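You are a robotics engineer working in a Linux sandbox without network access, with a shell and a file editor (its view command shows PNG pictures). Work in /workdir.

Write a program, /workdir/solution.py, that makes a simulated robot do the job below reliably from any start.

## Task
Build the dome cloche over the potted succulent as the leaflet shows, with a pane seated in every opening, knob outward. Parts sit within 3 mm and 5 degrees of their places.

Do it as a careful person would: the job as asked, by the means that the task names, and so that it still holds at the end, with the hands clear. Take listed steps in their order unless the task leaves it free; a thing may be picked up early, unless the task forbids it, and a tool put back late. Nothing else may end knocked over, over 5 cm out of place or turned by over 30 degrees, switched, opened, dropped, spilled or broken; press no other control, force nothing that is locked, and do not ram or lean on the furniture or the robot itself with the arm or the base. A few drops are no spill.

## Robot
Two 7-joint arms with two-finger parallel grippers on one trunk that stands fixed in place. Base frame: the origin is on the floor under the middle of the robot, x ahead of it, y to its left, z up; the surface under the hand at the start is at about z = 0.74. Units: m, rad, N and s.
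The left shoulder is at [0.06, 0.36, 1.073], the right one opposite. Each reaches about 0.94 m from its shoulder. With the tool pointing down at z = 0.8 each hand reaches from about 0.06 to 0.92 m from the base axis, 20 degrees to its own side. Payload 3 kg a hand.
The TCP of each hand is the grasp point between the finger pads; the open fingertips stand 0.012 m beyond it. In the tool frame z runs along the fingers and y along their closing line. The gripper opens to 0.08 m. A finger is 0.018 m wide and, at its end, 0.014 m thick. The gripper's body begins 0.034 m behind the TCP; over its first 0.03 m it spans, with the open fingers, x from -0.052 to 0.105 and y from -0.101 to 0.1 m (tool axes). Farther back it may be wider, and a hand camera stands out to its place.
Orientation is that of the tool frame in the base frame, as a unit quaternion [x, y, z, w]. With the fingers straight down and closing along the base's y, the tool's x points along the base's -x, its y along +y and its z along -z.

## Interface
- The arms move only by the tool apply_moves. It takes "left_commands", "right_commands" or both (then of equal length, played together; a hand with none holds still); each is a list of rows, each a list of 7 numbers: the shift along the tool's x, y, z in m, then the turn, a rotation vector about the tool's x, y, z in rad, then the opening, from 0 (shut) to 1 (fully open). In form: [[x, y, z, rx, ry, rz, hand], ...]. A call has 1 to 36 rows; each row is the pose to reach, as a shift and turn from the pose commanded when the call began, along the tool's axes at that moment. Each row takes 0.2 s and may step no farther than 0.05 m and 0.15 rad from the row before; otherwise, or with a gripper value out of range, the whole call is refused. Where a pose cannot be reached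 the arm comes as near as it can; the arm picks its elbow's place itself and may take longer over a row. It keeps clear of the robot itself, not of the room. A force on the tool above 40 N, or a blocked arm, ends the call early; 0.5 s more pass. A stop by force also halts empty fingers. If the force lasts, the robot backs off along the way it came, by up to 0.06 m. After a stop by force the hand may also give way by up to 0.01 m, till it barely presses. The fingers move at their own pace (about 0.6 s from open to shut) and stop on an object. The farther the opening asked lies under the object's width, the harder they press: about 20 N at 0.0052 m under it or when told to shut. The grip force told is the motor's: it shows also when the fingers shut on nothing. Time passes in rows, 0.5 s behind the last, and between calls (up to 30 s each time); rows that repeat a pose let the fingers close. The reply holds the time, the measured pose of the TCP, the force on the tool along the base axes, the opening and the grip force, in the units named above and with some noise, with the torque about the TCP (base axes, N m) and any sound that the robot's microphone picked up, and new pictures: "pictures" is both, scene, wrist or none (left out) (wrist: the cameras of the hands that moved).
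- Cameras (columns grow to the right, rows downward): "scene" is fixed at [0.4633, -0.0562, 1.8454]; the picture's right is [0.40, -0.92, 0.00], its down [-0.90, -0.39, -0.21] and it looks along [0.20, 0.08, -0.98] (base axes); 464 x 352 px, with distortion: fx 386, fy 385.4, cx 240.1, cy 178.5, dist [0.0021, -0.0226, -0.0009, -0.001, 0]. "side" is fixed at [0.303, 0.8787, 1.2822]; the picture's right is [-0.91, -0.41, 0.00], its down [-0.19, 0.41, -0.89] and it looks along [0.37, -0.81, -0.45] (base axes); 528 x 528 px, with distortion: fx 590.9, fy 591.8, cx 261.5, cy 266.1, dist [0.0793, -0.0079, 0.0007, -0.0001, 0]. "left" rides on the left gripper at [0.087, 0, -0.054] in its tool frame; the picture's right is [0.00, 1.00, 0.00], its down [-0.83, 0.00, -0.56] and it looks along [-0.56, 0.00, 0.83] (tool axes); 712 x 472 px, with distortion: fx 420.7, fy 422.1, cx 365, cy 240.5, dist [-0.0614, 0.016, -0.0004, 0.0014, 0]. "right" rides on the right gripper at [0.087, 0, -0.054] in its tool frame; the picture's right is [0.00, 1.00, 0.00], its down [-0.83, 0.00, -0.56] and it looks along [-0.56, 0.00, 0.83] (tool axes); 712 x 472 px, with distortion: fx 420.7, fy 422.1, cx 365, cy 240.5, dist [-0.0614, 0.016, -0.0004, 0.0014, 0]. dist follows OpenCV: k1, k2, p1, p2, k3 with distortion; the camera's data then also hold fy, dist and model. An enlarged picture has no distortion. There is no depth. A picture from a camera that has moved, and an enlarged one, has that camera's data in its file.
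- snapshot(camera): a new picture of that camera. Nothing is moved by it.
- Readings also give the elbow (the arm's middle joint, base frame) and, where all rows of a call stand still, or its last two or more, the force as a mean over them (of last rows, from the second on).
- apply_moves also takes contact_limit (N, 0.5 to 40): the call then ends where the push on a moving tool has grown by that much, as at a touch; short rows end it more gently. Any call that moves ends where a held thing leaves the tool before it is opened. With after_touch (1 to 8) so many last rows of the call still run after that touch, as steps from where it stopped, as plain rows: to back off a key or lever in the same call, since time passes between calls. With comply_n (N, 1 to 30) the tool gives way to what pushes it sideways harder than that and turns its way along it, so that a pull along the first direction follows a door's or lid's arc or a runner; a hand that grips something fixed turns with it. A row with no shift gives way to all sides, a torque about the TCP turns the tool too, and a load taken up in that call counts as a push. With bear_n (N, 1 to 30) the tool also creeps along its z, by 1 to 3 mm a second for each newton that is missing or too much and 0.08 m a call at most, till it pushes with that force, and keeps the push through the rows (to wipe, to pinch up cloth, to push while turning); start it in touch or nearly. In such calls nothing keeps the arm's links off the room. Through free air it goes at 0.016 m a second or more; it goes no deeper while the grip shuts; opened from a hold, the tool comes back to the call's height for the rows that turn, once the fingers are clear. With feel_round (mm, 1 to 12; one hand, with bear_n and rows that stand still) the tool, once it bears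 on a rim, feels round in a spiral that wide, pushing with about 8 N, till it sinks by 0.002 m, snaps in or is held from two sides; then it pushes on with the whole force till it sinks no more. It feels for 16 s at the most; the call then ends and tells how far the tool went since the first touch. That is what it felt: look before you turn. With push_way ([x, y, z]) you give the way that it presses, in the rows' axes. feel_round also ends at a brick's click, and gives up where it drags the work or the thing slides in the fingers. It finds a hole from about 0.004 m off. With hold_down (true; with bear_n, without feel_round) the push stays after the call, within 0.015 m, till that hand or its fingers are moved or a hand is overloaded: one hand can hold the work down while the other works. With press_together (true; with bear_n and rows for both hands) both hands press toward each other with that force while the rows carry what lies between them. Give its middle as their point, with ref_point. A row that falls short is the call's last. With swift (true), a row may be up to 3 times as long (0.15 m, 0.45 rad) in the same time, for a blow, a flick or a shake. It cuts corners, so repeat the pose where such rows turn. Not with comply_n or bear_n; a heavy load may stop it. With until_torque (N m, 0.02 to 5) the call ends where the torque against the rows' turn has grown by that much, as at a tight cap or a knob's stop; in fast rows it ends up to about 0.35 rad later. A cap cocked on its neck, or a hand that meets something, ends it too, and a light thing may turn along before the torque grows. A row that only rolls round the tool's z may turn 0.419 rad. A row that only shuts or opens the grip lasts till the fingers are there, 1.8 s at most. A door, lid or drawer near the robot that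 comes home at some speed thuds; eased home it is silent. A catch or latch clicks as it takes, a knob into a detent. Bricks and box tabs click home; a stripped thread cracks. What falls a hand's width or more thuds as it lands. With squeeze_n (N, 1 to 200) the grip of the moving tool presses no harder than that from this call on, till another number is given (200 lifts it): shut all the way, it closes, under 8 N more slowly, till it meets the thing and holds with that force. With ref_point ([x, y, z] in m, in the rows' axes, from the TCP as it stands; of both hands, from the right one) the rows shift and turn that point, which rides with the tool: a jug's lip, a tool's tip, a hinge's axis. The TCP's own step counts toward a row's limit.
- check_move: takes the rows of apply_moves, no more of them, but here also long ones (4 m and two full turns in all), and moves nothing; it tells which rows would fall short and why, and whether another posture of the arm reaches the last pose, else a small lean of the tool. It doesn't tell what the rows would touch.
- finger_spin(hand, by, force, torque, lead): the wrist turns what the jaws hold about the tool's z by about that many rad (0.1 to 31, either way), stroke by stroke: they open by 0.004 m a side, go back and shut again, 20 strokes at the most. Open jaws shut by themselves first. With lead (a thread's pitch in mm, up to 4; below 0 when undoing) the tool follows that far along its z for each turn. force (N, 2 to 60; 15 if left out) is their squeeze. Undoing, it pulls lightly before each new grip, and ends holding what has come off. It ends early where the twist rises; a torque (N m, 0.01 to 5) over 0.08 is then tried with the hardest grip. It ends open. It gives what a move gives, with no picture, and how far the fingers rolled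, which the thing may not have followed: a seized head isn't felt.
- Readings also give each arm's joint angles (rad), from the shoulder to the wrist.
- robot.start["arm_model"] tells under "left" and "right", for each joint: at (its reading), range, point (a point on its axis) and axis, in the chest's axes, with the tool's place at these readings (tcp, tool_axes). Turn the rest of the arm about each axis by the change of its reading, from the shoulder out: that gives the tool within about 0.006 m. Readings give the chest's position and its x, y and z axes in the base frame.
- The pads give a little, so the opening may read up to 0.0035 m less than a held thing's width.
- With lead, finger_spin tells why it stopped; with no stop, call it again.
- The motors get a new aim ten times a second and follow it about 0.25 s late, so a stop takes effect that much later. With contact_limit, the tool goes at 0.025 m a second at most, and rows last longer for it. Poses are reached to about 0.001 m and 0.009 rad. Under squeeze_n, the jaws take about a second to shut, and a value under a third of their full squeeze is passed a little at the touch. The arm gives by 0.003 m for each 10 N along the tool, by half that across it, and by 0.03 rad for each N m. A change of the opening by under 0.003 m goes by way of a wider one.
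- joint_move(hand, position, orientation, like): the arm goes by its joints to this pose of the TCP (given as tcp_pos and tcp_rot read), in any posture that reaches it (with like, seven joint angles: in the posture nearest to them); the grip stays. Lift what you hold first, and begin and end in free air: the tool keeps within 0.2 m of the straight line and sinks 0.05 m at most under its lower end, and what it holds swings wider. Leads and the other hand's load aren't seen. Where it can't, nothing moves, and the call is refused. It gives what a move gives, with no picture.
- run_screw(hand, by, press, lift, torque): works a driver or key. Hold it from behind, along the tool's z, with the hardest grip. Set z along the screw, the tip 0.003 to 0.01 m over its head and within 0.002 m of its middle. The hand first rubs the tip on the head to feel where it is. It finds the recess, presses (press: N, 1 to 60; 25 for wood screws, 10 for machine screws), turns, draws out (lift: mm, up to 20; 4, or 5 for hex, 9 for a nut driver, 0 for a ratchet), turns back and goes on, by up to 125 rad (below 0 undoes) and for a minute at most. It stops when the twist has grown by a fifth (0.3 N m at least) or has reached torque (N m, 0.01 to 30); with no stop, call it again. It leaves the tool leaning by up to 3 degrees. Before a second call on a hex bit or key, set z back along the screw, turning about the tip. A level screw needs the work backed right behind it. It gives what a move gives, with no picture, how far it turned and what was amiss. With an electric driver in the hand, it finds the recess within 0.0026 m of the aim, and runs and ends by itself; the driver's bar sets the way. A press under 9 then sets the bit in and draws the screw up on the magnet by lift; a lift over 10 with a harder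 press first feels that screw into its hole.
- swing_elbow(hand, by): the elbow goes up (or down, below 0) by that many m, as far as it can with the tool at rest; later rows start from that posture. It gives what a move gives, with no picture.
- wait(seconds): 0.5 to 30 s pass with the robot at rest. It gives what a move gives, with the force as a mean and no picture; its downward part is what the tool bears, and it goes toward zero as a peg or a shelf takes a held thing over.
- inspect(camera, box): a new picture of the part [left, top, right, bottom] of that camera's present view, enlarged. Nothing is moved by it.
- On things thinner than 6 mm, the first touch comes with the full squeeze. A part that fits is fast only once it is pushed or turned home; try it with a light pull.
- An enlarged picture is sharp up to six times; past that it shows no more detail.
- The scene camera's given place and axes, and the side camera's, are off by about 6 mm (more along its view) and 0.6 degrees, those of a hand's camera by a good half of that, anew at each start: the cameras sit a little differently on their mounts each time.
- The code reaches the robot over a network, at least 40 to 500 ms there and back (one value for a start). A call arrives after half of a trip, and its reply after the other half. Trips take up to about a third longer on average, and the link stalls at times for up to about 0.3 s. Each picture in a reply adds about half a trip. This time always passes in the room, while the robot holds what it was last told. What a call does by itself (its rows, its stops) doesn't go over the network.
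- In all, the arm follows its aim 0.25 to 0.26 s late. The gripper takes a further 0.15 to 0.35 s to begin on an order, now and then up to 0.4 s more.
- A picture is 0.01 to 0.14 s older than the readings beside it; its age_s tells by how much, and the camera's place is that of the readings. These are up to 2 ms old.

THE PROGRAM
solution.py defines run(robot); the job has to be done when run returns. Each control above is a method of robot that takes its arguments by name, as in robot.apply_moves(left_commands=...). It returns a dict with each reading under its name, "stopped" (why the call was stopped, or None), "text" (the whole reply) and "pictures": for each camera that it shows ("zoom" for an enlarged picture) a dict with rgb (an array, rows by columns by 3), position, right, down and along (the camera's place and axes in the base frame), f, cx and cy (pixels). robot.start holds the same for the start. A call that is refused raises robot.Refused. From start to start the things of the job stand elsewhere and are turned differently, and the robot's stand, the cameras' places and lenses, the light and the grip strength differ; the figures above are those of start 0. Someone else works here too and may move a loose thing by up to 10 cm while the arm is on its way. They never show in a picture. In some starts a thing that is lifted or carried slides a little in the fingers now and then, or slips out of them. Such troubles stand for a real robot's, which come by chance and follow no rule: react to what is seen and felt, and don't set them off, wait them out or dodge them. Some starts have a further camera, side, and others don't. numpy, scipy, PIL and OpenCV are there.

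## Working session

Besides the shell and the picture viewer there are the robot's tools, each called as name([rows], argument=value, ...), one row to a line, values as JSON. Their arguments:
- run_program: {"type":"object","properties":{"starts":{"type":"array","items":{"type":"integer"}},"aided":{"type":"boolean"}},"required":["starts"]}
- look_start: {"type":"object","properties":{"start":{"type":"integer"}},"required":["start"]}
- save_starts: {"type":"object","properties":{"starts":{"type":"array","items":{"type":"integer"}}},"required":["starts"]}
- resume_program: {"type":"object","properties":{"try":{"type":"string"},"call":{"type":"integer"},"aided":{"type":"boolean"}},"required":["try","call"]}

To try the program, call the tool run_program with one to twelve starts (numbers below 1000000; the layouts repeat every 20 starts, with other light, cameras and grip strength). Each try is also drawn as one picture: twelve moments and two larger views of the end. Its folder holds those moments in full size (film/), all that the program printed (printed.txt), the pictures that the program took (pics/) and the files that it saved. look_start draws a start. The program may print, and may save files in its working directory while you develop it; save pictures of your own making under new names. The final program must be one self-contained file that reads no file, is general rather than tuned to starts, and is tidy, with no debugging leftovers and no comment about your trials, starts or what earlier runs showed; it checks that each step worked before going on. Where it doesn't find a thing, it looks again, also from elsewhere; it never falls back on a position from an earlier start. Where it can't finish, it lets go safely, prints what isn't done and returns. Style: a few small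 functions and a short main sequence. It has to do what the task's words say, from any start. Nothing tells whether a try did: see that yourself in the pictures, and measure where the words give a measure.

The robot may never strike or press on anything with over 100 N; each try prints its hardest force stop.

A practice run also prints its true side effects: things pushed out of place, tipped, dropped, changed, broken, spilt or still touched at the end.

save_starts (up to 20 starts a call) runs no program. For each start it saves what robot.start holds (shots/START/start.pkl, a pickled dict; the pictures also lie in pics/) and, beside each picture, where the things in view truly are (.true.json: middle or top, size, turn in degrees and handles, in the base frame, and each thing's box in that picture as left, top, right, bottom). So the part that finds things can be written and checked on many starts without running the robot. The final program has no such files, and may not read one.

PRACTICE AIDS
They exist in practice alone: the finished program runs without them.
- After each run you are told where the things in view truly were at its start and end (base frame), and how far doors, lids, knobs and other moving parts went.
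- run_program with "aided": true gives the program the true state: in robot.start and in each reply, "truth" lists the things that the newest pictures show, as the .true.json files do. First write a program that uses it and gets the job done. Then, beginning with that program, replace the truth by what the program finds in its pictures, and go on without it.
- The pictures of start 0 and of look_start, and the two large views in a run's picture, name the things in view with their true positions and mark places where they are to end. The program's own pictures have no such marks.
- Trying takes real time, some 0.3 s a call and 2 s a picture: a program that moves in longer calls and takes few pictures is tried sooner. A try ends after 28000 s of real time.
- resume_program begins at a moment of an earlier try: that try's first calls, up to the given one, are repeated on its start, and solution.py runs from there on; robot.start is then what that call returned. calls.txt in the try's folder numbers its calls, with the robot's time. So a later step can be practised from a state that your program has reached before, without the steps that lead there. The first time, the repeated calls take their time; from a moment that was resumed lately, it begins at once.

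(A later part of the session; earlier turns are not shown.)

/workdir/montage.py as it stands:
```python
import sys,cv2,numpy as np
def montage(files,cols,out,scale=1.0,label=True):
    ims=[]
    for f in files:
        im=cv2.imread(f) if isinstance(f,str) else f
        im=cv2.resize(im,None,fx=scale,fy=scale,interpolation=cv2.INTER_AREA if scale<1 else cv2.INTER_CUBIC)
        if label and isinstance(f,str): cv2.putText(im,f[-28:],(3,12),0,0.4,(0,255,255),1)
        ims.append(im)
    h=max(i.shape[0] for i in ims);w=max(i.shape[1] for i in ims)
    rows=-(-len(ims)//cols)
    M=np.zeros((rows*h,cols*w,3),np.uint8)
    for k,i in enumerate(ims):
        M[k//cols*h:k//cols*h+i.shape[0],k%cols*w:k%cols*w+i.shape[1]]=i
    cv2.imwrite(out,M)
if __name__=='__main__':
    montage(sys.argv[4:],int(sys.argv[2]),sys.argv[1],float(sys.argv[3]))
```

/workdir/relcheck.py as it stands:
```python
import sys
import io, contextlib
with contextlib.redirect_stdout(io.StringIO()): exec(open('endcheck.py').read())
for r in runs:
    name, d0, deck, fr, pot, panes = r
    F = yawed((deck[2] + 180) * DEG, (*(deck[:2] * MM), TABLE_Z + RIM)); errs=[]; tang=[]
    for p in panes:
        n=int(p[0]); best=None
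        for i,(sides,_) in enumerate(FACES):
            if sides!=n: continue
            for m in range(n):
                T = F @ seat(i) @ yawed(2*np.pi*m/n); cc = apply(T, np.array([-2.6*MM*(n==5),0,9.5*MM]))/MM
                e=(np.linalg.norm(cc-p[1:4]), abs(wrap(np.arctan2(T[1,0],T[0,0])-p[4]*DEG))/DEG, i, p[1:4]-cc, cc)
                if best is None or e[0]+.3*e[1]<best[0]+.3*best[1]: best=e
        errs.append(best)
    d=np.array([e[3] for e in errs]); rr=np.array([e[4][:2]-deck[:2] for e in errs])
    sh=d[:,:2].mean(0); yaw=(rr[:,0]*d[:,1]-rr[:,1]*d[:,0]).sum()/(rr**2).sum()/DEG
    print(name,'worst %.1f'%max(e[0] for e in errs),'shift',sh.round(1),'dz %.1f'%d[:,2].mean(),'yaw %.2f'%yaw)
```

```bash
cd /workdir
cat > end027.txt <<'EOF'
428|778 97 -95|766 124 -98|767 127 806 -98|766 123 782|5 864 143 800 -72;6 826 94 837 -91;6 757 57 837 -163;6 735 182 837 53;6 700 111 837 125;6 812 172 837 -19;5 675 165 800 72;5 778 223 800 0;5 699 49 800 144;5 815 36 800 -144;5 768 122 862 118
429|741 142 -90|765 125 -90|765 129 806 -90|765 125 782|5 859 158 800 -64;6 765 58 837 -155;6 828 105 837 -83;6 726 179 837 61;6 701 105 837 133;6 804 179 837 -11;5 669 153 800 80;5 762 225 800 8;5 709 42 800 152;5 826 46 800 -136;5 766 123 862 126
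430|769 108 -102|765 125 -99|767 130 806 -99|766 125 782|5 864 144 800 -73;6 825 95 837 -93;6 755 60 837 -165;6 736 186 837 51;6 700 116 837 123;6 813 173 837 -21;5 676 169 800 71;5 779 225 800 -1;5 697 54 800 143;5 813 38 800 -145;5 767 124 862 116
431|753 116 -76|765 127 -88|766 130 806 -88|766 127 782|5 859 163 800 -62;6 831 108 837 -81;6 769 60 837 -153;6 725 179 837 63;6 704 103 837 135;6 803 182 837 -9;5 669 151 800 82;5 760 226 800 10;5 713 42 800 154;5 830 49 800 -134;5 768 125 862 128
432|745 108 -103|766 127 -103|767 131 806 -102|766 127 782|5 865 140 800 -76;6 824 94 837 -95;6 752 62 837 -167;6 739 188 837 49;6 700 121 837 121;6 816 172 837 -23;5 678 176 800 68;5 785 226 800 -4;5 693 58 800 140;5 809 37 800 -148;5 767 126 862 114
433|751 90 -89|765 124 -86|765 128 806 -86|764 124 782|5 756 224 800 12;6 830 108 837 -80;6 769 58 837 -152;6 722 176 837 64;6 703 100 837 136;6 800 181 837 -8;5 667 147 800 84;5 857 164 800 -60;5 713 39 800 156;5 831 50 800 -132;5 766 123 862 130
434|769 105 -93|764 127 -89|765 131 806 -89|765 127 782|5 760 228 800 9;6 829 108 837 -82;6 766 61 837 -154;6 724 181 837 62;6 701 106 837 134;6 803 183 837 -10;5 668 155 800 81;5 858 163 800 -63;5 709 45 800 153;5 827 49 800 -135;5 766 125 862 127
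435|765 112 -88|764 126 -87|765 131 806 -87|764 126 782|5 857 165 800 -61;6 769 60 837 -152;6 829 110 837 -80;6 723 179 837 64;6 702 103 837 136;6 801 183 837 -8;5 668 151 800 83;5 757 226 800 11;5 712 42 800 155;5 830 51 800 -133;5 767 125 862 129
436|762 108 -81|765 124 -92|766 128 806 -93|765 124 782|5 862 153 800 -66;6 828 101 837 -86;6 763 57 837 -158;6 729 180 837 58;6 701 107 837 130;6 807 176 837 -14;5 672 157 800 78;5 768 224 800 6;5 705 45 800 150;5 823 42 800 -138;5 768 121 862 123
437|759 100 -96|766 126 -93|766 130 806 -94|766 126 782|5 862 153 800 -68;6 828 101 837 -87;6 762 59 837 -159;6 730 182 837 57;6 701 109 837 129;6 808 177 837 -15;5 672 160 800 77;5 770 226 800 4;5 704 47 800 148;5 822 43 800 -140;5 767 124 862 122
438|786 113 -92|765 126 -93|766 129 806 -93|765 126 782|5 862 154 800 -67;6 828 102 837 -86;6 763 59 837 -158;6 729 182 837 58;6 701 108 837 130;6 808 178 837 -14;5 671 159 800 77;5 768 225 800 5;5 704 48 802 -129;5 823 43 800 -139;5 767 123 862 123
439|754 120 -102|766 126 -99|767 130 806 -99|766 125 782|5 864 145 800 -73;6 826 96 837 -92;6 756 60 837 -164;6 736 186 837 52;6 700 115 837 124;6 814 173 837 -20;5 676 170 800 71;5 779 226 800 -1;5 698 53 800 143;5 814 39 800 -145;5 767 124 862 117
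EOF
python3 endcheck.py end027.txt; python3 relcheck.py end027.txt | cut -d' ' -f1-3 | tr '\n' ';'; cmp solution.py runs/027_start433/solution.py && echo same; python3 montage.py v/ends027.png 4 0.5 $(for s in $(seq 428 439); do ls runs/027_start$s/film/11_*; done); ls runs/027_start433/pics | grep png | head -32 | tr '\n' ' '
```

```text
{5: 0, 6: 0} (0.0026000000000000003, (-0.0033, 0))
428 openings 11 pane worst 1.9 mm 0.4 deg | frame off deck 0.6 mm 0 deg z806 | pot 1.0 mm z782 | deck moved 30 mm 3 deg
429 openings 11 pane worst 2.1 mm 0.4 deg | frame off deck 0.7 mm 0 deg z806 | pot 0.0 mm z782 | deck moved 29 mm 0 deg
430 openings 11 pane worst 1.8 mm 1.0 deg | frame off deck 2.3 mm 0 deg z806 | pot 1.0 mm z782 | deck moved 17 mm 3 deg
431 openings 11 pane worst 1.5 mm 0.4 deg | frame off deck 1.2 mm 0 deg z806 | pot 1.0 mm z782 | deck moved 16 mm 12 deg
432 openings 11 pane worst 2.0 mm 0.4 deg | frame off deck 0.8 mm 1 deg z806 | pot 0.0 mm z782 | deck moved 28 mm 0 deg
433 openings 11 pane worst 1.9 mm 0.6 deg | frame off deck 0.7 mm 0 deg z806 | pot 1.0 mm z782 | deck moved 37 mm 3 deg
434 openings 11 pane worst 1.7 mm 0.4 deg | frame off deck 1.3 mm 0 deg z806 | pot 1.0 mm z782 | deck moved 23 mm 4 deg
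435 openings 11 pane worst 1.8 mm 0.4 deg | frame off deck 2.1 mm 0 deg z806 | pot 0.0 mm z782 | deck moved 14 mm 1 deg
436 openings 11 pane worst 1.8 mm 0.7 deg | frame off deck 1.1 mm 1 deg z806 | pot 0.0 mm z782 | deck moved 16 mm 11 deg
437 openings 11 pane worst 2.2 mm 0.7 deg | frame off deck 0.7 mm 1 deg z806 | pot 0.0 mm z782 | deck moved 27 mm 3 deg
438 openings 11 pane worst 1.5 mm 0.4 deg | frame off deck 0.9 mm 0 deg z806 | pot 0.0 mm z782 | deck moved 25 mm 1 deg
439 openings 11 pane worst 2.0 mm 0.4 deg | frame off deck 0.9 mm 0 deg z806 | pot 1.0 mm z782 | deck moved 13 mm 3 deg
428 worst 2.0;429 worst 1.6;430 worst 2.3;431 worst 2.6;432 worst 2.2;433 worst 1.9;434 worst 2.1;435 worst 2.1;436 worst 2.4;437 worst 1.7;438 worst 2.2;439 worst 1.7;same
000_left.png 000_right.png 000_scene.png 000_side.png 001_left.png 002_left.png 004_left.png 005_left.png 007_left.png 010_right.png 012_right.png 014_right.png 015_right.png 017_right.png 018_right.png 020_right.png 022_right.png 025_left.png 027_left.png 030_right.png 031_right.png 032_right.png 034_right.png 042_right.png 045_right.png 048_right.png 051_left.png 052_left.png 059_left.png 066_left.png 068_left.png 071_left.png 
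```

View /workdir/v/ends027.png

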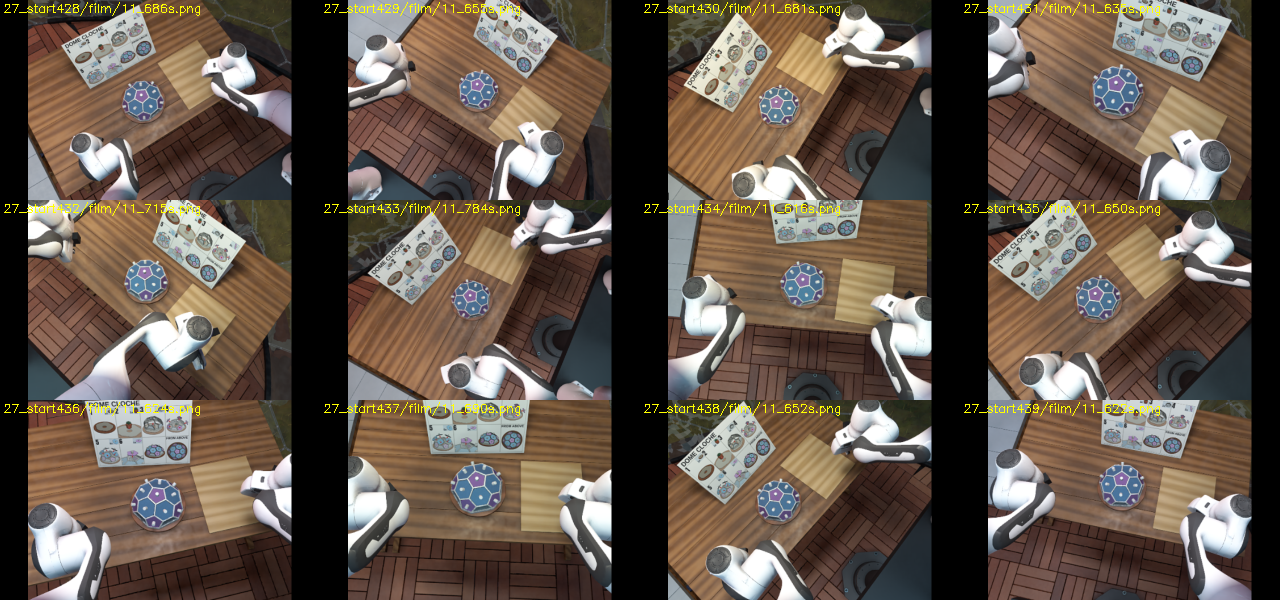

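```bash
cd /workdir && d=runs/027_start433/pics; python3 montage.py v/a.png 3 0.55 $d/020_right.png $d/022_right.png $d/030_right.png $d/052_left.png $d/059_left.png $d/066_left.png; sed -n 50,66p runs/027_start433/calls.txt | tr '\n' ';'
```

```text
50 145.2 s apply_moves;51 165.1 s apply_moves;52 168.5 s apply_moves;53 171.3 s apply_moves;54 173.8 s apply_moves;55 176.9 s apply_moves;56 179.2 s apply_moves;57 185.3 s apply_moves;58 188.2 s apply_moves;59 193.3 s apply_moves;60 195.1 s apply_moves;61 197.2 s apply_moves;62 198.7 s apply_moves;63 203.6 s apply_moves;64 205.1 s apply_moves;65 206.9 s apply_moves;66 210.2 s apply_moves;
```

View /workdir/v/a.png

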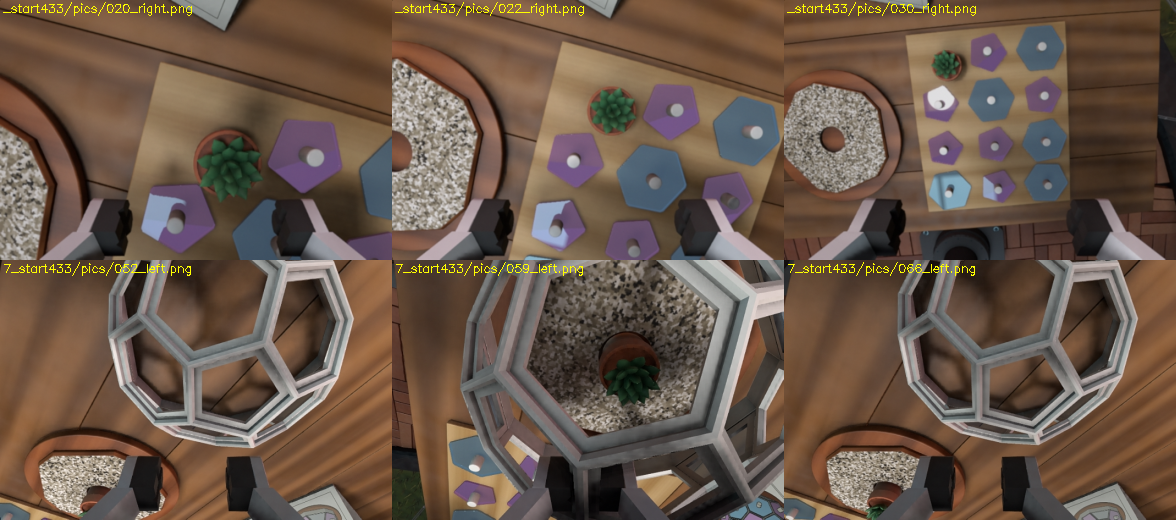

